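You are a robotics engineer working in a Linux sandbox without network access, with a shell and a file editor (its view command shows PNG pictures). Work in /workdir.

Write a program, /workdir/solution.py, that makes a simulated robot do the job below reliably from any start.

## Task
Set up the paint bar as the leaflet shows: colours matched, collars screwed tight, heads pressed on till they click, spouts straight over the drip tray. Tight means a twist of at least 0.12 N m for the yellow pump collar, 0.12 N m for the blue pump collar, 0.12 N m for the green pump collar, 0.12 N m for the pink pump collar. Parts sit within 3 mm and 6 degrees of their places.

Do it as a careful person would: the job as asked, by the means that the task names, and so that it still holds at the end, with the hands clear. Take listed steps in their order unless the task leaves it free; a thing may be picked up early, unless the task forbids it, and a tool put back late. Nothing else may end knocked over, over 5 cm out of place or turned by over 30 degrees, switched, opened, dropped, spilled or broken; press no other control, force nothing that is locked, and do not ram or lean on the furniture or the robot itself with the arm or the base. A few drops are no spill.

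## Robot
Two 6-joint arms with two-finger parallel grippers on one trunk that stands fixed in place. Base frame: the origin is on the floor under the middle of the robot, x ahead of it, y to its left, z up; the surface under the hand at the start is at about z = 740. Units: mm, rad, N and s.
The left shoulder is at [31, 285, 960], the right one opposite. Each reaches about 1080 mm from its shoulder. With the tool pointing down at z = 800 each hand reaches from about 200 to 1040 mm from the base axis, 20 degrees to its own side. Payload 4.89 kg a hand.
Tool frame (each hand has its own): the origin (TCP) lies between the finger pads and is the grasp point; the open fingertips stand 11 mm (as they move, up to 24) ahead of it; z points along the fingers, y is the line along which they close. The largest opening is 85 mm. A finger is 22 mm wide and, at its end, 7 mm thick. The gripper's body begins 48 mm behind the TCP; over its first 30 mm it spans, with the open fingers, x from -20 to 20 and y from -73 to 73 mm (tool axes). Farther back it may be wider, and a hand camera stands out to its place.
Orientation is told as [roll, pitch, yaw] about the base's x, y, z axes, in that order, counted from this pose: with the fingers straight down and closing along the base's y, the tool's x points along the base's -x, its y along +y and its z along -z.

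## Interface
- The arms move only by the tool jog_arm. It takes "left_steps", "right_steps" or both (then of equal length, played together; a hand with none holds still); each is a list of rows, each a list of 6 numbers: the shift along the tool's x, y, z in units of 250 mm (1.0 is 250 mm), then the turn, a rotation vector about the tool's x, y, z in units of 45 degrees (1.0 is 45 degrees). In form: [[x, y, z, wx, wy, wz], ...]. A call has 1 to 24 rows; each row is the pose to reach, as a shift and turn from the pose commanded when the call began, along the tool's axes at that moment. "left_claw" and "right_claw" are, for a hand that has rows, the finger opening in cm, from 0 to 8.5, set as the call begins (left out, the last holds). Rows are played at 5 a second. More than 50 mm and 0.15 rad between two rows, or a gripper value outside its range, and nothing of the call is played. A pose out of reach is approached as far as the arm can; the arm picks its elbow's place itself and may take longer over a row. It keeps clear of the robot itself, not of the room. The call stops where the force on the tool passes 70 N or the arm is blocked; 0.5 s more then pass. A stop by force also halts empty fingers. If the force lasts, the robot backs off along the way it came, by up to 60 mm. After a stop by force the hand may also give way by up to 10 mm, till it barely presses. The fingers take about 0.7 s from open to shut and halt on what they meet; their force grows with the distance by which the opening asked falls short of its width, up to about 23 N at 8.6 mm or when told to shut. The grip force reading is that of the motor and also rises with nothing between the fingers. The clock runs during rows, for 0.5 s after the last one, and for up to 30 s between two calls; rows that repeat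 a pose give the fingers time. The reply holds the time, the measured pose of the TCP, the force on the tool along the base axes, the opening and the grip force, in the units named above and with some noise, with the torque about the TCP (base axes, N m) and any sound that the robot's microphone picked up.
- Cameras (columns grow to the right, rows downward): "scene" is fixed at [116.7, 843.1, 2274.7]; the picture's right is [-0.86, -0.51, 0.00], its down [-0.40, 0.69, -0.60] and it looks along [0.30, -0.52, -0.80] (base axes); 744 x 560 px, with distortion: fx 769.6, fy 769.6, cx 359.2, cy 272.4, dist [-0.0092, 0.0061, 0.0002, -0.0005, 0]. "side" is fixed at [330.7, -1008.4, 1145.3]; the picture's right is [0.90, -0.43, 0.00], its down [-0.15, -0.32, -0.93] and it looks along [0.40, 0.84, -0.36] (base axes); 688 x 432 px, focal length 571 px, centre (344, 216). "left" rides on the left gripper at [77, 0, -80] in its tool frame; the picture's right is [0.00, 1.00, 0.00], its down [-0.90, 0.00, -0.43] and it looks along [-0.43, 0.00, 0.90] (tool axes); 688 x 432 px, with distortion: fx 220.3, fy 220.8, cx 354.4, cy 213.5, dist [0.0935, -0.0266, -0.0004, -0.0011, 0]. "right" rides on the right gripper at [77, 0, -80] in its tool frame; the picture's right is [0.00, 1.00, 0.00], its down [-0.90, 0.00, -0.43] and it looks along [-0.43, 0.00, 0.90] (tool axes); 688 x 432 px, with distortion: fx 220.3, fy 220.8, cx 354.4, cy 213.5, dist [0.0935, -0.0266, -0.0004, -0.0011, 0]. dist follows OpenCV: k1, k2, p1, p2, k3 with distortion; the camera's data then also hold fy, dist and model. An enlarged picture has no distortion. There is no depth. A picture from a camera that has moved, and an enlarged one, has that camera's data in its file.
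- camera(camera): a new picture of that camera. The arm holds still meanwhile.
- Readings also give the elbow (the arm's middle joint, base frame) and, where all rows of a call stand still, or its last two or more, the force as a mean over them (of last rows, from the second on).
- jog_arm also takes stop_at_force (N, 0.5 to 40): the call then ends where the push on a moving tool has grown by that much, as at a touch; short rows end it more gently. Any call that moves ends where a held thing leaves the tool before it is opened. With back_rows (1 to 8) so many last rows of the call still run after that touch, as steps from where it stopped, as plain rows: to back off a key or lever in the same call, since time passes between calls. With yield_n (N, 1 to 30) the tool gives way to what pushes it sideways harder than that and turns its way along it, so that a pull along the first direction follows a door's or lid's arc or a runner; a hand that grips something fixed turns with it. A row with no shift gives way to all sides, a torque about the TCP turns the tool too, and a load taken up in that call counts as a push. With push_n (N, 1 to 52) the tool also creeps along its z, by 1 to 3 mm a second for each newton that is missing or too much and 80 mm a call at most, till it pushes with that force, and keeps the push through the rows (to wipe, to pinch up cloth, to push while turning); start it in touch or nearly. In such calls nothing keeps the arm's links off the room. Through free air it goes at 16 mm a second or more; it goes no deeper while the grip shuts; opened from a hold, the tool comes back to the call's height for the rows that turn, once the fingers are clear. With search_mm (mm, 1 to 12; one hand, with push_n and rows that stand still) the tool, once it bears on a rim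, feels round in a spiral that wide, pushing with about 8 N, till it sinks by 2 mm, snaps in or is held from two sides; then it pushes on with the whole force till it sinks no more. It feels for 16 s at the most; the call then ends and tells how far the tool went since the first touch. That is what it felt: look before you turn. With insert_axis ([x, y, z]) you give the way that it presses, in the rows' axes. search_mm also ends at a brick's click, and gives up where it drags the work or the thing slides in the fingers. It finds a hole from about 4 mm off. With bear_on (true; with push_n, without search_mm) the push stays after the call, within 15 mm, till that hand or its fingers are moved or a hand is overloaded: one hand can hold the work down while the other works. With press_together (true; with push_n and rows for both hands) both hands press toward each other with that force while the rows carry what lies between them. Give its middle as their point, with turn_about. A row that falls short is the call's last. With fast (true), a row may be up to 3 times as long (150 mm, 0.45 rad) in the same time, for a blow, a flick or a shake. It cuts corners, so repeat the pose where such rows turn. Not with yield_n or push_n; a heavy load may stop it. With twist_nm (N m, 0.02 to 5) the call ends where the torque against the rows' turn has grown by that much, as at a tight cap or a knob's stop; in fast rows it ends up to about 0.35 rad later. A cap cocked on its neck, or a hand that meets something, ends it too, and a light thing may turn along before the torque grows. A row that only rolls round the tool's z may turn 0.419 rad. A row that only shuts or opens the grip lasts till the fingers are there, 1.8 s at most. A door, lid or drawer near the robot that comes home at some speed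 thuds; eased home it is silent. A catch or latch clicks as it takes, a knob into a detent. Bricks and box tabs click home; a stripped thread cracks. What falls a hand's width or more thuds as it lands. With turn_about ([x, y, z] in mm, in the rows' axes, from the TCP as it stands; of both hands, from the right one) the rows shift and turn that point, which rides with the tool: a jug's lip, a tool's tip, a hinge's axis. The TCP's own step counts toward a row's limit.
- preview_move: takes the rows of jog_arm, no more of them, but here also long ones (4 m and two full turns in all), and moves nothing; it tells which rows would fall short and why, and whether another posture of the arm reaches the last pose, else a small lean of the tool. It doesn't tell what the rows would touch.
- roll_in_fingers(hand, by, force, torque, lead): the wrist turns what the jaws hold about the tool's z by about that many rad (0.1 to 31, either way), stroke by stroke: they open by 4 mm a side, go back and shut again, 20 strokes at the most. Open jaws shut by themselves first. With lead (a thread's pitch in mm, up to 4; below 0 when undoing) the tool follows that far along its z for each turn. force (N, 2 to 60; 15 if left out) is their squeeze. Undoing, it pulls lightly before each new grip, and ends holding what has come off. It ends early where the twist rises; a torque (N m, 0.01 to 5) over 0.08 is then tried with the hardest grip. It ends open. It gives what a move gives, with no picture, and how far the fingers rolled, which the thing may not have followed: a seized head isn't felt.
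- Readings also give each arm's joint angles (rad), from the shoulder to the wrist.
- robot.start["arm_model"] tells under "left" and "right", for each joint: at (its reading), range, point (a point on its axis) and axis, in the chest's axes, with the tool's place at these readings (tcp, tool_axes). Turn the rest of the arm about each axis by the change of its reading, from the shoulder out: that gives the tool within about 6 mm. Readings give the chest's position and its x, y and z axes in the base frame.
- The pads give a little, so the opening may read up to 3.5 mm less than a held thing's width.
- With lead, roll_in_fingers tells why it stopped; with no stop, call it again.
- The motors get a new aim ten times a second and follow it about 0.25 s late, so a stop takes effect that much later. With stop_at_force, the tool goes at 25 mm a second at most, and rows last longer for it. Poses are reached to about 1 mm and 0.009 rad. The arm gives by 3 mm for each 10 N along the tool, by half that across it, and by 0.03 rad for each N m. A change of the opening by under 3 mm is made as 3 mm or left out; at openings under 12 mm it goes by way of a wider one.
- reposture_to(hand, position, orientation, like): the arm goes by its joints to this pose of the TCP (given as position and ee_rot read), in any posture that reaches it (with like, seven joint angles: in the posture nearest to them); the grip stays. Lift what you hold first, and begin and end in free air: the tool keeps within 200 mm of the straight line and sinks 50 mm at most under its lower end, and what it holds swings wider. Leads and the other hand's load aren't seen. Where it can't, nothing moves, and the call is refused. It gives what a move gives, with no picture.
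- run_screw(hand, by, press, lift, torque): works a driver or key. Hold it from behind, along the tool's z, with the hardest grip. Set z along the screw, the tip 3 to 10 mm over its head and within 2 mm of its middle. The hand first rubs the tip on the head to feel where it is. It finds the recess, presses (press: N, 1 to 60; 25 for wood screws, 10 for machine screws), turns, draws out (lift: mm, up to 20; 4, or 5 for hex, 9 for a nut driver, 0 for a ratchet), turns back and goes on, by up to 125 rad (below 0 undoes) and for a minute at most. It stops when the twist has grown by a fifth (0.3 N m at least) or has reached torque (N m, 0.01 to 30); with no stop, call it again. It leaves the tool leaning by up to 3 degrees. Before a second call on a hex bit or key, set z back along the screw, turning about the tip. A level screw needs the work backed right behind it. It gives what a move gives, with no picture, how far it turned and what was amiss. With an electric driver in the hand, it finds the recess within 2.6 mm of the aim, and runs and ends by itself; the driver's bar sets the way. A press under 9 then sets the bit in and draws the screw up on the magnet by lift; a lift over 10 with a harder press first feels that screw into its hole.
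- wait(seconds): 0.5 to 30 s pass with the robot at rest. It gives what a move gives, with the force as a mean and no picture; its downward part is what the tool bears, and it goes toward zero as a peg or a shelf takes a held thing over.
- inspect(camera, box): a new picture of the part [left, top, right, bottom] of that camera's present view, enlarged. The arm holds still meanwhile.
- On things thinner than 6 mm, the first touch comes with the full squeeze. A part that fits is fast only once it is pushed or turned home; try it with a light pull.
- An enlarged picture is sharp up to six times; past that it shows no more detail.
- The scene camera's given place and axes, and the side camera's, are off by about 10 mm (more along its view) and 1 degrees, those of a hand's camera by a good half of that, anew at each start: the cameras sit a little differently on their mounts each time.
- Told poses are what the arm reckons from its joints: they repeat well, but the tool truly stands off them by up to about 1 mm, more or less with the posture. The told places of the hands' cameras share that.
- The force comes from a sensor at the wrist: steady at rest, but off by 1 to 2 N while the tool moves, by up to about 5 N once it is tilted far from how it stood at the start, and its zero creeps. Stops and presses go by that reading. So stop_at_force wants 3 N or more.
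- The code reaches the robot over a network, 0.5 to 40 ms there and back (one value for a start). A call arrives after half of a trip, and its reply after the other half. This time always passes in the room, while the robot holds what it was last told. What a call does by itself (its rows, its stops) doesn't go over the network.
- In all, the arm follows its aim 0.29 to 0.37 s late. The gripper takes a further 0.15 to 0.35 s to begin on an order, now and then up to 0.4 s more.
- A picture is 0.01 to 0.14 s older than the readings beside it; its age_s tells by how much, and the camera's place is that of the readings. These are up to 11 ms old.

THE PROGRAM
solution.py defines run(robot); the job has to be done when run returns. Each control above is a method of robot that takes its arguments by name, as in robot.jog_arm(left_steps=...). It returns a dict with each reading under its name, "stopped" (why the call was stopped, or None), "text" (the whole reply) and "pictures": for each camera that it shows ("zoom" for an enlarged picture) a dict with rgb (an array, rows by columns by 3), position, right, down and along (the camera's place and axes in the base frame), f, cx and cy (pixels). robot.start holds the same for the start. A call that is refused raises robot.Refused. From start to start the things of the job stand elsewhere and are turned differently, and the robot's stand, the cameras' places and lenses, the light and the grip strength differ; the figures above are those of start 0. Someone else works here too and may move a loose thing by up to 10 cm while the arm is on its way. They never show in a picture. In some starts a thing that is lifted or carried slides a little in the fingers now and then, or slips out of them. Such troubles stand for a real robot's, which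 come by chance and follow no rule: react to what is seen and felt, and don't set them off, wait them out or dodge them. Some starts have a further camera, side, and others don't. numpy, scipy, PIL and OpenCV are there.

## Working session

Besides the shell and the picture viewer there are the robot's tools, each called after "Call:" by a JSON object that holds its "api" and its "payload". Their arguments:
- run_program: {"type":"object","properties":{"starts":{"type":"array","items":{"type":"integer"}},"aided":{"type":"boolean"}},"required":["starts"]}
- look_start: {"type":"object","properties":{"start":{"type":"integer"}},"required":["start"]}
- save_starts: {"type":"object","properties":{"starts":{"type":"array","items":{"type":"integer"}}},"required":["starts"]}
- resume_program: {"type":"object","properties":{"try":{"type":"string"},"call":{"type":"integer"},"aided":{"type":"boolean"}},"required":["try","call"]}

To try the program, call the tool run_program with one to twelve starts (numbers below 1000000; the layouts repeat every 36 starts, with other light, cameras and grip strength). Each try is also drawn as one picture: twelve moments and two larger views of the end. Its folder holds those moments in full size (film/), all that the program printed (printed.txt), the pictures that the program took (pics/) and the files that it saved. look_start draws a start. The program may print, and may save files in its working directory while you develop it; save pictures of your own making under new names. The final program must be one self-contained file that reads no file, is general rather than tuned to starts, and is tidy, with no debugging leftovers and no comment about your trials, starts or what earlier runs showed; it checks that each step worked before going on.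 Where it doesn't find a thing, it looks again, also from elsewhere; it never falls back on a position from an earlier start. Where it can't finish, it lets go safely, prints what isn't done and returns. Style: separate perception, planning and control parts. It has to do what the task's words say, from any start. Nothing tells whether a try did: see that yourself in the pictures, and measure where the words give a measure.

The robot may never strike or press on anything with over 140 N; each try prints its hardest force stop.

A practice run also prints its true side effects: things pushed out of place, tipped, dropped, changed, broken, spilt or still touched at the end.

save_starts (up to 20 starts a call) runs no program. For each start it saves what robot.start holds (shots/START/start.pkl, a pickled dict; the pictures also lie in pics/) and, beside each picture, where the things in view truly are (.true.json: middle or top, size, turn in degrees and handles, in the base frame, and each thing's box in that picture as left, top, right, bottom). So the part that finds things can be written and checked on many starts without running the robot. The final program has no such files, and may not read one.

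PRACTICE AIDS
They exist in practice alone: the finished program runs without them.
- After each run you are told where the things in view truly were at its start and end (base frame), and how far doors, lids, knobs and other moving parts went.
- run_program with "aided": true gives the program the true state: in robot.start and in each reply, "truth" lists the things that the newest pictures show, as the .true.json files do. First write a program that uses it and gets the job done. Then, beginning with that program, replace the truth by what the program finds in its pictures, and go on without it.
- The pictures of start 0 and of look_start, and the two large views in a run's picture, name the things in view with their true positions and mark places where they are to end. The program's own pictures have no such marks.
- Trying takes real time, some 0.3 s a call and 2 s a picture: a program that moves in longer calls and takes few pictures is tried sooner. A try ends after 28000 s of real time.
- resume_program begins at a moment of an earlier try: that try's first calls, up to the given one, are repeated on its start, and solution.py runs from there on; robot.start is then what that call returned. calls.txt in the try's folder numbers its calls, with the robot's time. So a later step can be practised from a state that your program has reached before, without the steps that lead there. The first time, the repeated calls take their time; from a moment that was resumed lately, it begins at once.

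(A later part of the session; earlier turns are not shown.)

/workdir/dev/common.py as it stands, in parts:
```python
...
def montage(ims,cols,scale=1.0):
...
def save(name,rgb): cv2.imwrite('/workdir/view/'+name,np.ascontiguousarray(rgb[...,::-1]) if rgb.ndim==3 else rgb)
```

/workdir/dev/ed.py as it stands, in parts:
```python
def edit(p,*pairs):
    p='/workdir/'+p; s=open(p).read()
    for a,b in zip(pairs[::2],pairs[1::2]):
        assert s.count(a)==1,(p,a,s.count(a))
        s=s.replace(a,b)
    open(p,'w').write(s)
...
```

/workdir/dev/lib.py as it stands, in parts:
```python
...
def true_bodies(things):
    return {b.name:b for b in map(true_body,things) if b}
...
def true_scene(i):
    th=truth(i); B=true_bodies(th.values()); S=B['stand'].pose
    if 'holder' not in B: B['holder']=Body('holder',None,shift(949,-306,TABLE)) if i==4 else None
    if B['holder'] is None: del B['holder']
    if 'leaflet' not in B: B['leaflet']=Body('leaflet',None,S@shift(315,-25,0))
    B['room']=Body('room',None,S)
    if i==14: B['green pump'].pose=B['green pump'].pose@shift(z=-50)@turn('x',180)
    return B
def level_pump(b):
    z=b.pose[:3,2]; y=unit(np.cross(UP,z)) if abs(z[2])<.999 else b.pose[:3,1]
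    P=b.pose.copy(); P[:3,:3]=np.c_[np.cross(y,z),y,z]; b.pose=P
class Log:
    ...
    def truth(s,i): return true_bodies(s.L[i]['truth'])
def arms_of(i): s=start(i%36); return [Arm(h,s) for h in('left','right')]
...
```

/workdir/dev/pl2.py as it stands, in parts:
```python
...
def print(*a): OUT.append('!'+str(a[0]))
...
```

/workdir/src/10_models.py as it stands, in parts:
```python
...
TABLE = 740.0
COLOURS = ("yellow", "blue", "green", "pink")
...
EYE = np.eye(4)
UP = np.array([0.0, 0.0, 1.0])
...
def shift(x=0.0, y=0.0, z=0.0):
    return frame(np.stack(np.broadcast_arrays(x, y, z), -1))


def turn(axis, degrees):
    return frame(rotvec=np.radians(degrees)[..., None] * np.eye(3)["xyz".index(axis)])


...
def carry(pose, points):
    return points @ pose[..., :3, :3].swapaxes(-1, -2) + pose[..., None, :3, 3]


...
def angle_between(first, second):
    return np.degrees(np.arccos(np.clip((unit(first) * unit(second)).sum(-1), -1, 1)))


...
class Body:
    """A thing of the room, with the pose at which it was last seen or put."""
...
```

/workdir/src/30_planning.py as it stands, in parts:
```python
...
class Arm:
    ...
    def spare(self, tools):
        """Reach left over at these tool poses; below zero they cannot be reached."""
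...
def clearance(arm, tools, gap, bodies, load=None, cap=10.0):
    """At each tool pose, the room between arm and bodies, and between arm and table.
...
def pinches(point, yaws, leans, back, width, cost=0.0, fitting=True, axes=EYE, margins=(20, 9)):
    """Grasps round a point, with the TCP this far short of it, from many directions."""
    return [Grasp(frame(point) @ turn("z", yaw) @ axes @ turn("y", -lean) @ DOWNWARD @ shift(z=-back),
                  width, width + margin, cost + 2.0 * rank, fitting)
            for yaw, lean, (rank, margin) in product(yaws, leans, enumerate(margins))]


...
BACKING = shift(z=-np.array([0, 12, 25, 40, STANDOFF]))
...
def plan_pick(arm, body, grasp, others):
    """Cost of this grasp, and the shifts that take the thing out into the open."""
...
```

```bash
cd /workdir && cat dev/pl2.py dev/hook.py dev/lib.py dev/build.sh dev/tr.sh dev/ed.py; ls runs
```

```text
# kinematic run of the whole job on true layouts
exec(open('/workdir/dev/lib.py').read())
class FH:
    def __init__(s,arm): s.arm=arm; s.name=arm.name; s.aim=s.tool=parking(arm); s.gap=85
    def play(s,tools,gap=None,**k): s.aim=s.tool=tools[-1]; s.gap=s.gap if gap is None else gap; return True
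    def go(s,tool,*a,**k):
        if s.arm.spare(tool)<-6: OUT.append('REACH')
        s.aim=s.tool=tool; return True
    def grip(s,g): s.gap=g
def desc(p,b):
    pk=b.pose@p.grasp.tool; pl=p.goal@p.grasp.tool
    return f"{b.name} {p.arm.name[0]} w{p.grasp.width:.0f}/{p.grasp.opening:.0f} {angle_between(pk[:3,2],-UP):.0f}>{angle_between(pl[:3,2],-UP):.0f} c{p.cost:.0f}"
class Dry(Job):
    def __init__(s,i,edit=None):
        s.arms=arms_of(i); s.hands=[FH(a) for a in s.arms]; s.scene=sc=Scene(); s.hand=s.load=None; s.missing=set(); s.fastened=set()
        s.effort=dict.fromkeys(sc.parts+[sc.holder],0.); B=true_scene(i); sc.pockets={c:3-k for k,c in enumerate(COLOURS)}; s.homes={}
        for b in [sc.stand,sc.room,sc.leaflet,sc.holder]+sc.parts:
            if b.name in B: sc.put(b,B[b.name].pose)
            else: OUT.append('no '+b.name); s.missing.add(b)
    def survey(s): pass
    def inspect(s): pass
    def look_for(s,b):
        if b.pose is None: raise Lost('lost '+b.name)
        s.missing.discard(b)
    def take(s,b,p):
        s.use(p.arm); s.travel(b.pose@p.grasp.tool@BACKING[-1],p.grasp.opening); s.hand.go(b.pose@p.grasp.tool); s.hand.gap=p.grasp.width
        s.load=Load(b,p.grasp,inv(p.grasp.tool),b.pose)
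    def check_grip(s): pass
    def check_load(s,p): pass
    def recover(s,b): s.load=None
    def lay_down(s,pose):
        s.travel(s.hand.arm.within_reach(shift(z=50)@pose@inv(s.load.held),0)); s.hand.go(pose@inv(s.load.held)); b=s.load.body; s.let_go()
        if b.kind=='head':
            yaw=np.degrees(np.arctan2(pose[1,0],pose[0,0])); base=shift(*pose[:2,3],TABLE)@turn('z',yaw)
            b.pose=base if pose[2,2]>.7 else base@shift(z=12.5)@turn('y',10)@turn('x',90*np.sign(pose[2,1]))
    def relay(s,b,p): OUT.append('relay '+desc(p,b)); Job.relay(s,b,p)
    def seat(s,b,p):
        if p.cost>11: OUT.append(desc(p,b))
        s.pick(b,p); s.travel(shift(z=s.target(b).rise)@p.goal@p.grasp.tool); s.hand.go(p.goal@p.grasp.tool); s.let_go(); s.scene.note_seating(b)
        if b.kind=='head': s.fastened.add(b); plan_press(b,s.arms,s.scene.known)
    def screw(s,b):
        st=plan_stroke(b,s.arms,s.scene.known,s.active)
        if not st: raise Lost('NOSTROKE')
        if st.span<300: OUT.append(f'stroke {b.colour} {st.span}/{angle_between(st.grip[:3,2],-UP):.0f}')
        h=s.use(st.arm); g=turn('z',st.start)@st.grip
        s.travel(h.arm.within_reach(frame(b.pose[:3,3])@g@shift(z=-45),1),48); b.pose=s.scene.nearest_place(b); h.go(frame(b.pose[:3,3])@g); h.gap=43; s.back_off(); s.fastened.add(b)
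_pr=print
def print(*a): OUT.append('!'+str(a[0]))
if __name__=='__main__':
  for i in map(int,sys.argv[1:]) if sys.argv[1:] else range(36):
    OUT=[]; t0=time.time(); j=Dry(i); j.run(); j.park()
    _pr(i,f'{time.time()-t0:.0f}s','; '.join(OUT),*['UNDONE '+p.name for p in j.scene.parts if not j.done(p)],flush=True)


# ---------------- DEV HOOK ----------------
import pickle as _pk, time as _tm, traceback as _tb, functools as _ft, builtins as _bi
np.set_printoptions(precision=1,suppress=True,linewidth=200)
_F=open('trace.txt','w'); _LOG=[]; _S={'t':0,'n':0,'truth':{},'job':None,'depth':0,'t0':_tm.time()}
def _w(*a): _bi.print(f"{_S['t']:6.1f} #{_S['n']:3d}"+' '*_S['depth'],*a,file=_F,flush=True)
class _Abort(Exception): pass
def print(*a):
    _bi.print(f"[{_S['t']:.0f}s #{_S['n']}]",*a); _w('PRINT',*a); _S['p']=_S.get('p',0)+(1+2*('not to be seen' in str(a[0])))*('moved' not in str(a[0]))
    if (_S['p']>7 or _S['t']>1300) and 'done' not in str(a[0]) and 'set up' not in str(a[0]): raise _Abort()
def _fmt(a):
    if isinstance(a,Body): return a.name
    if isinstance(a,Transfer):
        return f"<{a.arm.name} w{a.grasp.width:.0f}/{a.grasp.opening:.0f} c{a.cost:.1f} place-lean {angle_between((a.goal@a.grasp.tool)[:3,2],-UP):.0f} exit {a.exit[-1][:3,3]} goal {a.goal[:3,3]}>"
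    if isinstance(a,np.ndarray) and a.shape==(4,4): t=twist_of(a); return f"{t[:3]}/{np.degrees(t[3:])}"
    if isinstance(a,(float,np.floating)): return f'{a:.2f}'
    if isinstance(a,(int,bool,np.bool_,type(None),str)): return str(a)
    return '.'
def _true(b):
    for n,t in _S['truth'].items():
        if (b.colour or '') in n and {'pump':'collar','stand':'bar stand'}.get(b.kind,b.kind) in n:
            c=carry(b.pose,np.array({'bottle':(0,0,49.5),'pump':(0,0,-25),'head':(23.5,0,10.2),'tray':(0,0,10),'stand':(0,0,18),'holder':(0,0,40)}.get(b.kind,(0,0,132))))[0]
            return f"est-true {c-t['centre']} true {t['centre']} yaw {t['yaw']} tilt {t['tilt']}"
    return ''
class _Proxy:
    def __init__(s,r): s._r=r; s.start=r.start; s.Refused=r.Refused; _S['truth'].update({t['name']:t for t in r.start.get('truth') or []})
    def __getattr__(s,name):
        def call(**k):
            r=getattr(s._r,name)(**k); _S['n']+=1; _S['t']=r.get('time',_S['t'])
            _S['truth'].update({t['name']:t for t in r.get('truth') or []})
            if name=='jog_arm':
                h='left' if 'left_steps' in k else 'right'; rows=np.array(k[h+'_steps'])
                ex=[l for l in r['text'].split('\n') if not l.startswith(('left','right','chest','time'))]
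                _w(' >',h[0],len(rows),{a:b for a,b in k.items() if 'steps' not in a and 'axis' not in a} or '',r[h+'_position'],np.degrees(r[h+'_ee_rot']),'F',r[h+'_ft_force'],'Tz',r[h+'_ft_torque'][2],'gap',r[h+'_finger_gap'],' | '.join(ex)[:150])
            return r
        return call
def _wrap(cls,name,after=None,quiet=False):
    f=getattr(cls,name)
    @_ft.wraps(f)
    def g(self,*a,**k):
        if not quiet: _w(name,*map(_fmt,a))
        _S['depth']+=1
        try: r=f(self,*a,**k)
        finally: _S['depth']-=1
        if after: after(self,r,*a)
        return r
    setattr(cls,name,g)
for _n in ('survey','look_for','pick','let_go','lay_down','relay','recover','line_up','insert','seat','screw','put_aside','set_down','withdraw','park','press','straighten','inspect','nudge','bring_forward'):
    if hasattr(Job,_n): _wrap(Job,_n)
_ag=agreement
def agreement(b,v,s): _S['q']=_ag(b,v,s); return _S['q']
_fd=find
def find(*a): r=_fd(*a); _S['q']=r[0]; return r
def _after(tag):
    return lambda s,r,b,*a:_w(tag,b.name,_fmt(r),f"q={_S.get('q',0):.2f}",*((_fmt(b.pose),_true(b)) if b.pose is not None else ()))
_wrap(Scene,'locate',_after('locate'),True); _wrap(Scene,'confirm',_after('confirm'),True)
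_wrap(Scene,'in_hand',lambda s,r,b,v,held:_w('in_hand',b.name,f"q={_ag([b.at(v.tool@r)],[v],s.known):.2f}",*((_fmt(r@inv(held)),'d',r[:3,3]-held[:3,3],_true(b.at(v.tool@r))) if r is not None else ('LOST',))),True)
_wrap(Job,'turn_collar',lambda s,r,b,g,d,t,p:_w('stroke',d,'twist %.2f'%r,'z %.1f'%b.pose[2,3]),True)
_wrap(Scene,'note_seating',lambda s,r,b:_w('seating',b.name,r,np.array(s.misplacement(b))),True)
#,lambda s,r,b:_w('misplacement',b.name,np.array(r)),True)
_vi=View.__init__
def _view_init(self,camera,picture,tool,gap):
    _vi(self,camera,picture,tool,gap); j=_S['job']
    pic=dict(picture); pic['rgb']=cv2.imencode('.png',pic['rgb'])[1]
    _LOG.append(dict(n=_S['n'],hand='left' if j.hands[0].camera is camera else 'right',pic=pic,tool=tool,gap=gap,correction=camera.correction,gains=camera.gains,
        poses={b.name:b.pose for b in j.scene.known},truth=list(_S['truth'].values()),load=j.load and (j.load[0].name,j.load[2])))
    _w('view',len(_LOG)-1,'zoom %.1f'%self.zoom)
View.__init__=_view_init
_ji=Job.__init__
def _job_init(self,robot): _ji(self,robot); _S['job']=self
Job.__init__=_job_init
_run=run
def run(robot):
    try: _run(_Proxy(robot))
    except _Abort: _bi.print('ABORT')
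    except Exception: _bi.print(_tb.format_exc()[-900:]); _w(_tb.format_exc())
    finally:
        _pk.dump(_LOG,open('log.pkl','wb')); _bi.print('wall',round(_tm.time()-_S['t0']),'cpu',round(_tm.process_time()),'views',len(_LOG))
import os; os.environ["OMP_NUM_THREADS"]="1"; os.environ["OPENBLAS_NUM_THREADS"]="1"
import sys,time; sys.path.insert(0,'/workdir/dev')
from common import *
for _f in sorted(glob.glob('/workdir/src/[0-9]*.py')): exec(compile(open(_f).read(),_f,'exec'))
np.set_printoptions(precision=2,suppress=True,linewidth=170)
PAL=np.array([(0,0,0),(0,0,0),(110,110,110),(255,255,255),(200,150,90),(90,40,20),(255,230,0),(30,80,255),(0,180,0),(255,110,180)],np.uint8)
def true_body(t):
    n=t['name']; c=np.array(t['centre'],float); yaw=t['yaw']; col=next((k for k in COLOURS if k in n),None)
    if 'holder' in n: return Body('holder',None,shift(c[0],c[1],TABLE)@turn('z',yaw+90))
    if 'stand' in n: return Body('stand',None,shift(c[0],c[1],TABLE)@turn('z',yaw+90))
    if 'tray' in n: return Body('tray',None,shift(c[0],c[1],c[2]-10)@turn('z',yaw+90))
    if 'bottle' in n: return Body('bottle',col,shift(*c)@turn('z',yaw)@turn('x',t['tilt'])@shift(z=-49.3))
    if 'collar' in n: return Body('pump',col,shift(*c)@turn('z',yaw)@turn('x',t['tilt'])@shift(z=25))
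    if 'head' in n: return Body('head',col,shift(*c)@turn('z',yaw-90)@shift(-23.5,0,-10.2))
    if 'leaf' in n or 'card' in n: return Body('leaflet',None,shift(c[0],c[1],TABLE)@turn('z',yaw+90))
def true_bodies(things):
    return {b.name:b for b in map(true_body,things) if b}
def load_views(path):
    L=pickle.load(open(path,'rb')); cams={}; V=[]; th={}
    for l in L:
        if l['hand'] not in cams: cams[l['hand']]=Camera(l['pic'])
        v=View(cams[l['hand']],l['pic'],l['tool'],l.get('gap',85)); v.hand=l['hand']; V.append(v)
        th.update({t['name']:t for t in l.get('truth') or []})
    return V,cams,th
def overlay(view,bodies,scenery=None,scale=1):
    im=cv2.resize(view.rgb,None,fx=scale,fy=scale,interpolation=cv2.INTER_CUBIC)
    for b in bodies:
        line=trace(view,b,[o for o in (scenery or bodies) if o.name!=b.name],True)
        if not len(line.points): continue
        off,w=find_edges(view,line,2.5); off[w==0]=np.nan
        for p,o,d in zip(line.pixels,off,line.depths):
            c=(0,0,255) if np.isnan(o) else (0,255,0) if abs(o)<max(1,.9*view.f/d) else (255,0,0)
            x,y=((p+.5)*scale-.5).round().astype(int); im[y:y+1+(scale>1),x:x+1+(scale>1)]=c
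    return im
def true_scene(i):
    th=truth(i); B=true_bodies(th.values()); S=B['stand'].pose
    if 'holder' not in B: B['holder']=Body('holder',None,shift(949,-306,TABLE)) if i==4 else None
    if B['holder'] is None: del B['holder']
    if 'leaflet' not in B: B['leaflet']=Body('leaflet',None,S@shift(315,-25,0))
    B['room']=Body('room',None,S)
    if i==14: B['green pump'].pose=B['green pump'].pose@shift(z=-50)@turn('x',180)
    return B
def level_pump(b):
    z=b.pose[:3,2]; y=unit(np.cross(UP,z)) if abs(z[2])<.999 else b.pose[:3,1]
    P=b.pose.copy(); P[:3,:3]=np.c_[np.cross(y,z),y,z]; b.pose=P
class Log:
    def __init__(s,run):
        s.L=pickle.load(open(f'/workdir/runs/{run}/log.pkl','rb')); s.cams={}
        for l in s.L:
            l['pic']['rgb']=cv2.imdecode(l['pic']['rgb'],1)
            if l['hand'] not in s.cams: s.cams[l['hand']]=Camera(l['pic'])
        s.final={l['hand']:l['correction'] for l in s.L}
    def view(s,i,final=True):
        l=s.L[i]; c=s.cams[l['hand']]; c.correction=s.final[l['hand']] if final else l['correction']
        return View(c,l['pic'],l['tool'],l['gap'])
    def scene(s,i):
        sc=Scene()
        for b in [sc.stand,sc.room,sc.leaflet,sc.holder]+sc.parts: b.pose=s.L[i]['poses'].get(b.name)
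        sc.pockets={c:3-k for k,c in enumerate(COLOURS)}
        sc.by={b.name:b for b in [sc.stand,sc.room,sc.leaflet,sc.holder]+sc.parts}
        return sc
    def truth(s,i): return true_bodies(s.L[i]['truth'])
def arms_of(i): s=start(i%36); return [Arm(h,s) for h in('left','right')]
def by_call(G,n): return [i for i,l in enumerate(G.L) if l['n']==n][0]
def show(G,n,names=None,est=False):
    i=by_call(G,n); v=G.view(i); T={b.name:b for b in G.scene(i).known} if est else G.truth(i)
    im=overlay(v,[b for k,b in T.items() if k!='room' and (names is None or k in names)],[b for k,b in T.items() if k!='room'])
    cv2.putText(im,str(n),(30,30),0,.7,(255,0,0),2); return im
#!/bin/bash
cd /workdir; cat src/[0-9]*.py > /tmp/sol.py
for x in "$@"; do cat dev/$x.py >> /tmp/sol.py; done
python -m py_compile /tmp/sol.py && cp /tmp/sol.py solution.py && wc -l solution.py; python -m pyflakes /tmp/sol.py 2>/dev/null
#!/bin/bash
# tr.sh run from-call to-call [grep -v pattern]
awk -v a=$2 -v b=$3 '{s=substr($0,9,4)+0; if(s>=a&&s<=b)print}' /workdir/runs/$1/trace.txt | sed -E 's/stopped in row/STOP/; s/\((left|right) hand\): the//; s/; the comm.*//; s/  +/ /g; s/\[ /[/g; s/(left|right)_claw/claw/; s/stop_at_force/saf/; s/force on the tool changed by as much as was asked/force/' | tr -d "'" | grep -v -E "${4:-^$}" | cut -c1-${W:-185}
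def edit(p,*pairs):
    p='/workdir/'+p; s=open(p).read()
    for a,b in zip(pairs[::2],pairs[1::2]):
        assert s.count(a)==1,(p,a,s.count(a))
        s=s.replace(a,b)
    open(p,'w').write(s)
def between(p,a,b,new):
    """replace from the start of a up to (not including) b"""
    p='/workdir/'+p; s=open(p).read(); assert s.count(a)==1,(a,s.count(a))
    i=s.index(a); j=s.index(b,i+len(a)) if b else len(s)
    open(p,'w').write(s[:i]+new+s[j:])
M,P,L,C,J='src/10_models.py','src/20_perception.py','src/30_planning.py','src/40_control.py','src/50_job.py'
002_start0
004_start0
005_start0
006_start0
007_start0
008_start14
008_start22
008_start27
008_start31
008_start33
008_start4
009_start17
009_start25
009_start3
010_start3
011_start17
011_start25
011_start3
012_start0
012_start17
012_start3
013_start25
013_start31
013_start4
```

```bash
cd /workdir && cat dev/common.py && python - <<'E'
exec(open('dev/lib.py').read())
for i in range(36):
    th=truth(i)
    names=list(th)
    miss=[k for k in ['bar stand','holder','tray','leaf']+[c+' '+p for c in COLOURS for p in ('bottle','collar','head')] if not any(all(w in n for w in k.split()) for n in names)]
    st=[t for n,t in th.items() if 'bar stand' in n]
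    ho=[t for n,t in th.items() if 'holder' in n]
    print(i,miss, st and (st[0]['centre'],st[0]['yaw']), ho and (ho[0]['centre'],ho[0]['yaw']))
E
```

```text
import pickle, json, glob, numpy as np, cv2
def truth(i):
    th={}
    for f in glob.glob(f'/workdir/shots/{i}/pics/*.true.json'):
        for t in json.load(open(f))['things']: th[t['name']]=t
    return th
def start(i): return pickle.load(open(f'/workdir/shots/{i}/start.pkl','rb'))
def montage(ims,cols,scale=1.0):
    ims=[cv2.resize(i,None,fx=scale,fy=scale,interpolation=cv2.INTER_AREA) if scale!=1 else i for i in ims]
    h=max(i.shape[0] for i in ims); w=max(i.shape[1] for i in ims)
    rows=(len(ims)+cols-1)//cols
    out=np.zeros((rows*h,cols*w,3),np.uint8)
    for k,i in enumerate(ims):
        if i.ndim==2: i=np.dstack([i]*3)
        out[k//cols*h:k//cols*h+i.shape[0],k%cols*w:k%cols*w+i.shape[1]]=i
    return out
def save(name,rgb): cv2.imwrite('/workdir/view/'+name,np.ascontiguousarray(rgb[...,::-1]) if rgb.ndim==3 else rgb)
0 ['leaf'] ([709.0, -40.0, 758.0], -90.0) ([772.0, -364.0, 780.0], -71.0)
1 ['leaf'] ([759.0, 10.0, 758.0], -90.0) ([856.0, -345.0, 780.0], -89.0)
2 ['leaf'] ([659.0, -40.0, 758.0], -90.0) ([749.0, -375.0, 780.0], -90.0)
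3 ['leaf'] ([709.0, -40.0, 758.0], -90.0) ([799.0, -375.0, 780.0], -90.0)
4 ['holder', 'leaf'] ([809.0, 60.0, 758.0], -90.0) []
5 ['leaf'] ([759.0, -90.0, 758.0], -90.0) ([849.0, -425.0, 780.0], -90.0)
6 ['leaf'] ([759.0, -90.0, 758.0], -90.0) ([852.0, -472.0, 780.0], -102.0)
7 [] ([609.0, -40.0, 758.0], -90.0) ([686.0, -377.0, 780.0], -86.0)
8 ['leaf'] ([809.0, 10.0, 758.0], -90.0) ([884.0, -372.0, 780.0], -78.0)
9 ['leaf'] ([659.0, 110.0, 758.0], -90.0) ([749.0, -225.0, 780.0], -90.0)
10 ['leaf'] ([759.0, -40.0, 758.0], -90.0) ([873.0, -360.0, 780.0], -85.0)
11 [] ([659.0, 60.0, 758.0], -90.0) ([749.0, -275.0, 780.0], -90.0)
12 ['leaf'] ([659.0, 110.0, 758.0], -90.0) ([736.0, -228.0, 780.0], -74.0)
13 ['leaf'] ([709.0, -40.0, 758.0], -90.0) ([797.0, -379.0, 780.0], -91.0)
14 ['leaf'] ([759.0, 10.0, 758.0], -90.0) ([831.0, -354.0, 780.0], -96.0)
15 ['leaf'] ([709.0, -40.0, 758.0], -90.0) ([784.0, -386.0, 780.0], -92.0)
16 ['leaf'] ([709.0, 10.0, 758.0], -90.0) ([819.0, -297.0, 780.0], -88.0)
17 ['leaf'] ([659.0, 10.0, 758.0], -90.0) ([732.0, -311.0, 780.0], -89.0)
18 ['leaf'] ([709.0, 60.0, 758.0], -90.0) ([819.0, -290.0, 780.0], -99.0)
19 ['holder', 'leaf'] ([809.0, 10.0, 758.0], -90.0) []
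20 ['leaf'] ([759.0, 110.0, 758.0], -90.0) ([849.0, -225.0, 780.0], -90.0)
21 ['leaf'] ([759.0, -40.0, 758.0], -90.0) ([832.0, -385.0, 780.0], -80.0)
22 ['leaf'] ([709.0, 60.0, 758.0], -90.0) ([770.0, -276.0, 780.0], -91.0)
23 ['leaf'] ([709.0, 110.0, 758.0], -90.0) ([794.0, -244.0, 780.0], -89.0)
24 ['leaf'] ([759.0, 60.0, 758.0], -90.0) ([849.0, -275.0, 780.0], -90.0)
25 ['holder', 'leaf'] ([809.0, 110.0, 758.0], -90.0) []
26 ['leaf'] ([709.0, -90.0, 758.0], -90.0) ([799.0, -411.0, 780.0], -89.0)
27 ['leaf'] ([709.0, -90.0, 758.0], -90.0) ([799.0, -425.0, 780.0], -90.0)
28 [] ([659.0, 60.0, 758.0], -90.0) ([774.0, -315.0, 780.0], -84.0)
29 ['leaf'] ([809.0, 10.0, 758.0], -90.0) ([922.0, -359.0, 780.0], -86.0)
30 ['leaf'] ([709.0, 10.0, 758.0], -90.0) ([799.0, -325.0, 780.0], -90.0)
31 ['bar stand', 'leaf'] [] ([949.0, -375.0, 780.0], -90.0)
32 ['leaf'] ([709.0, 60.0, 758.0], -90.0) ([814.0, -320.0, 780.0], -89.0)
33 ['bar stand', 'leaf'] [] ([949.0, -375.0, 780.0], -90.0)
34 ['leaf'] ([659.0, -40.0, 758.0], -90.0) ([749.0, -384.0, 780.0], -94.0)
35 ['holder', 'leaf'] ([759.0, 10.0, 758.0], -90.0) []
```

```bash
cd /workdir && python - <<'E'
exec(open('dev/ed.py').read())
edit('dev/lib.py',"""th=truth(i); B=true_bodies(th.values()); S=B['stand'].pose
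    if 'holder' not in B: B['holder']=Body('holder',None,shift(949,-306,TABLE)) if i==4 else None
    if B['holder'] is None: del B['holder']
""","""th=truth(i); B=true_bodies(th.values())
    if 'stand' not in B: B['stand']=Body('stand',None,shift(859,-40,TABLE))
    S=B['stand'].pose
    if 'holder' not in B: B['holder']=Body('holder',None,shift(949,-306,TABLE) if i==4 else S@shift(90,-335))
""")
E
(python dev/pl2.py 18 20 22 24 26 28 2>&1 | tail -20) & python dev/pl2.py 30 31 32 33 34 35 14 2>&1 | tail -20; wait
```

```text
18 29s relay pink pump l w33/50 15>15 c0; relay green pump r w33/50 2>0 c2; relay yellow pump r w33/50 17>15 c0; relay blue pump r w20/32 15>0 c7
20 17s relay blue pump l w6/20 13>15 c6; relay green head r w71/82 45>16 c5 UNDONE blue head
22 19s relay yellow pump r w33/50 17>15 c2; relay pink pump r w33/50 13>15 c3; relay blue pump r w6/20 23>15 c7
24 12s relay green pump r w33/50 2>0 c2; relay pink pump r w33/50 17>15 c1; relay yellow pump r w33/50 15>0 c4
26 9s pink pump r w33/50 33>55 c13; relay yellow pump r w33/50 0>0 c0; relay blue pump r w6/20 2>0 c4
28 12s green pump r w33/41 43>45 c11; yellow pump r w33/41 33>55 c12; relay pink pump r w9/23 0>0 c3; relay blue pump r w9/23 2>0 c3
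30 14s relay pink pump r w33/50 2>0 c0; relay blue pump r w6/20 2>0 c4
31 12s stroke green 175/10; stroke yellow 175/10; stroke blue 135/20; relay pink pump r w33/50 17>15 c0 UNDONE pink head
32 27s relay pink pump l w33/50 15>15 c0; relay green pump r w33/50 2>0 c2; relay blue pump r w33/50 2>0 c0; relay yellow pump r w20/32 2>0 c4
33 15s relay blue pump l w6/20 32>30 c8; relay blue bottle l w46/66 60>60 c8; stroke green 175/10; stroke blue 135/20; relay yellow pump r w6/20 2>0 c4; stroke yellow 175/10; relay pink pump r w6/20 23>15 c6
34 9s relay blue pump r w33/50 2>0 c0; relay yellow pump r w33/50 13>15 c0
35 5s relay yellow pump r w33/50 2>0 c0
14 71s relay blue pump l w20/32 30>0 c6; relay pink pump r w20/32 15>0 c9 UNDONE green pump UNDONE green head
```

```bash
cd /workdir && cat >> dev/lib.py <<'E'
COLS={'yellow':(200,180,0),'blue':(30,80,255),'green':(0,150,0),'pink':(255,80,160),None:(90,60,30)}
def topdown(bodies,extra=(),x0=400,x1=1200,y0=-650,y1=650,s=0.6,title=''):
    im=np.full((int((x1-x0)*s),int((y1-y0)*s),3),255,np.uint8)
    px=lambda P:np.c_[(y1-P[:,1])*s,(x1-P[:,0])*s].round().astype(np.int32)
    for b in bodies:
        if b.kind=='room': continue
        for p in b.shape.solids: cv2.polylines(im,[cv2.convexHull(px(carry(b.pose,p.corners)))],True,COLS[b.colour],1)
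    for pose,shape in extra:
        for p in shape.solids: cv2.polylines(im,[cv2.convexHull(px(carry(pose,p.corners)))],True,(255,0,0),1)
    cv2.putText(im,str(title),(10,25),0,.7,(0,0,0),2)
    return im
E
python - <<'E'
exec(open('dev/lib.py').read())
ims=[topdown(true_scene(i).values(),title=i) for i in (14,20,31,33)]
save('x.png',montage(ims,2))
for i,n in ((14,'green pump'),(20,'blue head'),(31,'pink head')):
    print(i,[ (k,t['centre'],t['yaw'],t['tilt']) for k,t in truth(i).items() if n.split()[0] in k])
E
```

```text
14 [('square green bottle', [637.0, 134.0, 789.0], 120.0, 0), ('green pump collar', [860.0, -344.0, 765.0], 146.0, 90), ('green pump head', [582.0, -141.0, 750.0], -76.0, 0)]
20 [('square blue bottle', [622.0, 411.0, 789.0], 180.0, 0), ('blue pump collar', [880.0, 31.0, 756.0], -162.0, 88), ('blue pump head', [917.0, -348.0, 750.0], -3.0, 0)]
31 [('square pink bottle', [951.0, 373.0, 789.0], -103.0, 0), ('pink pump collar', [930.0, -583.0, 756.0], 102.0, 88), ('pink pump head', [1023.0, -374.0, 750.0], 3.0, 0)]
```

View /workdir/view/x.png

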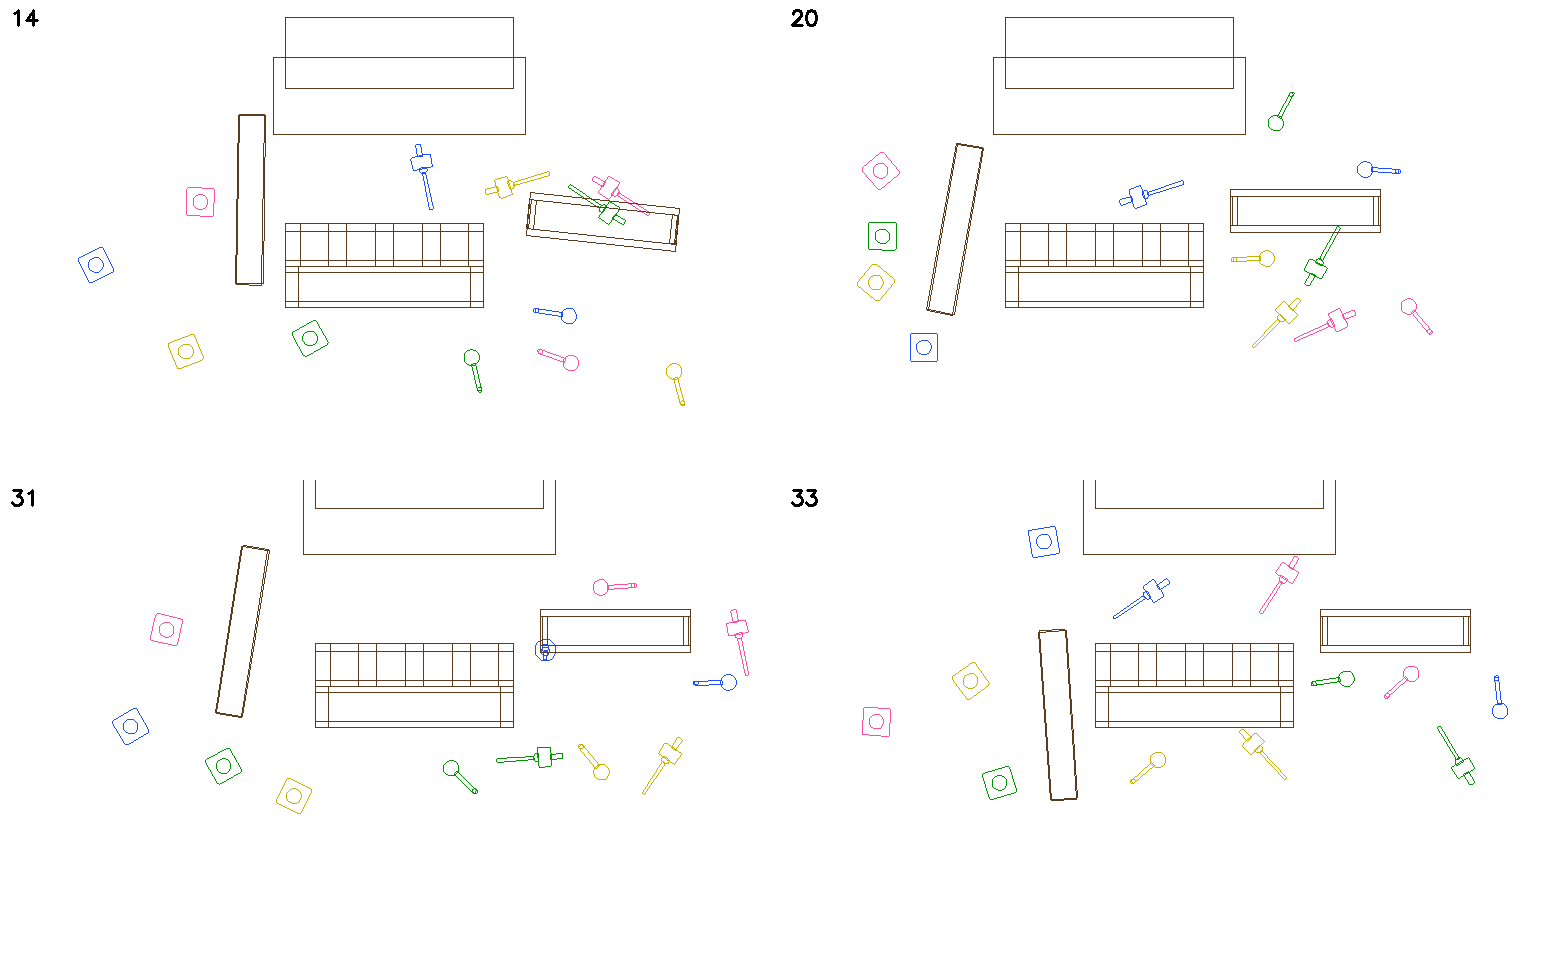

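```bash
cd /workdir && cat > dev/rs.py <<'E'
exec(open('/workdir/dev/lib.py').read())
G=Log('008_start14') if False else None
B=true_scene(14); arms=arms_of(14); b=B['green pump']; level_pump(b)
print(b.pose, B['holder'].pose)
others=[o for o in B.values() if o.kind in('stand','holder','leaflet','room')]
rng=np.random.default_rng(0); res=[]
for n in range(30000):
    kind=rng.integers(4)
    z,w,back=[(0,33,rng.uniform(14,22)),(rng.uniform(16,27),9,rng.uniform(17,21)),(rng.uniform(-77,-30),5.6,rng.uniform(17,21)),(0,20,32.5)][kind]
    yaw,lean=rng.uniform(0,360),rng.uniform(-160,160)
    g=pinches((0,0,z),(yaw,),(lean if kind<3 else 0,),back,w,0,False,EYE if kind<3 else turn('x',rng.choice([90,-90]))@turn('y',0),(8 if kind==0 else 10,))[0]
    t=b.pose@g.tool
    if t[2,2]>-.35: continue
    a=arms[1]
    if a.spare(t@BACKING).min()<0: continue
    r,h=clearance(a,t@BACKING,g.opening,others)
    if min(r.min(),h.min())>0.8: res.append((kind,z,yaw,lean,back,r.min(),h.min(),angle_between(t[:3,2],-UP),a.spare(t@BACKING).min(),plan_pick(a,b,g,others)[0]))
R=np.array(res); print(len(R)); print(R[np.argsort(-R[:,5])][:30] if len(R) else '')
E
time python dev/rs.py; ls runs/008_start14 runs/008_start14/pics | head -40
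```

```text
[[   0.      0.83   -0.56  846.02]
 [   0.     -0.56   -0.83 -364.73]
 [  -1.      0.     -0.    765.  ]
 [   0.      0.      0.      1.  ]] [[   0.99    0.1     0.    831.  ]
 [  -0.1     0.99    0.   -354.  ]
 [   0.      0.      1.    740.  ]
 [   0.      0.      0.      1.  ]]
1
[[  2.   -74.97 314.49  55.22  20.19   2.26   6.64  54.86   8.67    inf]]
runs/008_start14:
calls.txt
film
film.png
log.pkl
pics
printed.txt
solution.py

runs/008_start14/pics:
000_left.json
000_left.png
000_right.json
000_right.png
000_scene.json
000_scene.png
000_side.json
000_side.png
003_left.json
003_left.png
006_left.json
006_left.png
008_left.json
008_left.png
011_left.json
011_left.png
015_left.json
015_left.png
017_left.json
017_left.png
021_right.json
021_right.png
023_right.json
023_right.png
026_right.json
026_right.png
028_right.json
028_right.png
032_right.json
032_right.png
real	0m12.711s
user	0m8.968s
sys	0m3.738s
```

```bash
cd /workdir && python - <<'E'
exec(open('dev/lib.py').read())
ims=[cv2.imread(f'runs/008_start14/pics/{n}_right.png')[...,::-1] for n in ('023','026','028','032')]
save('x.png',montage(ims,2,1.15))
E
```

```text
(no output)
```

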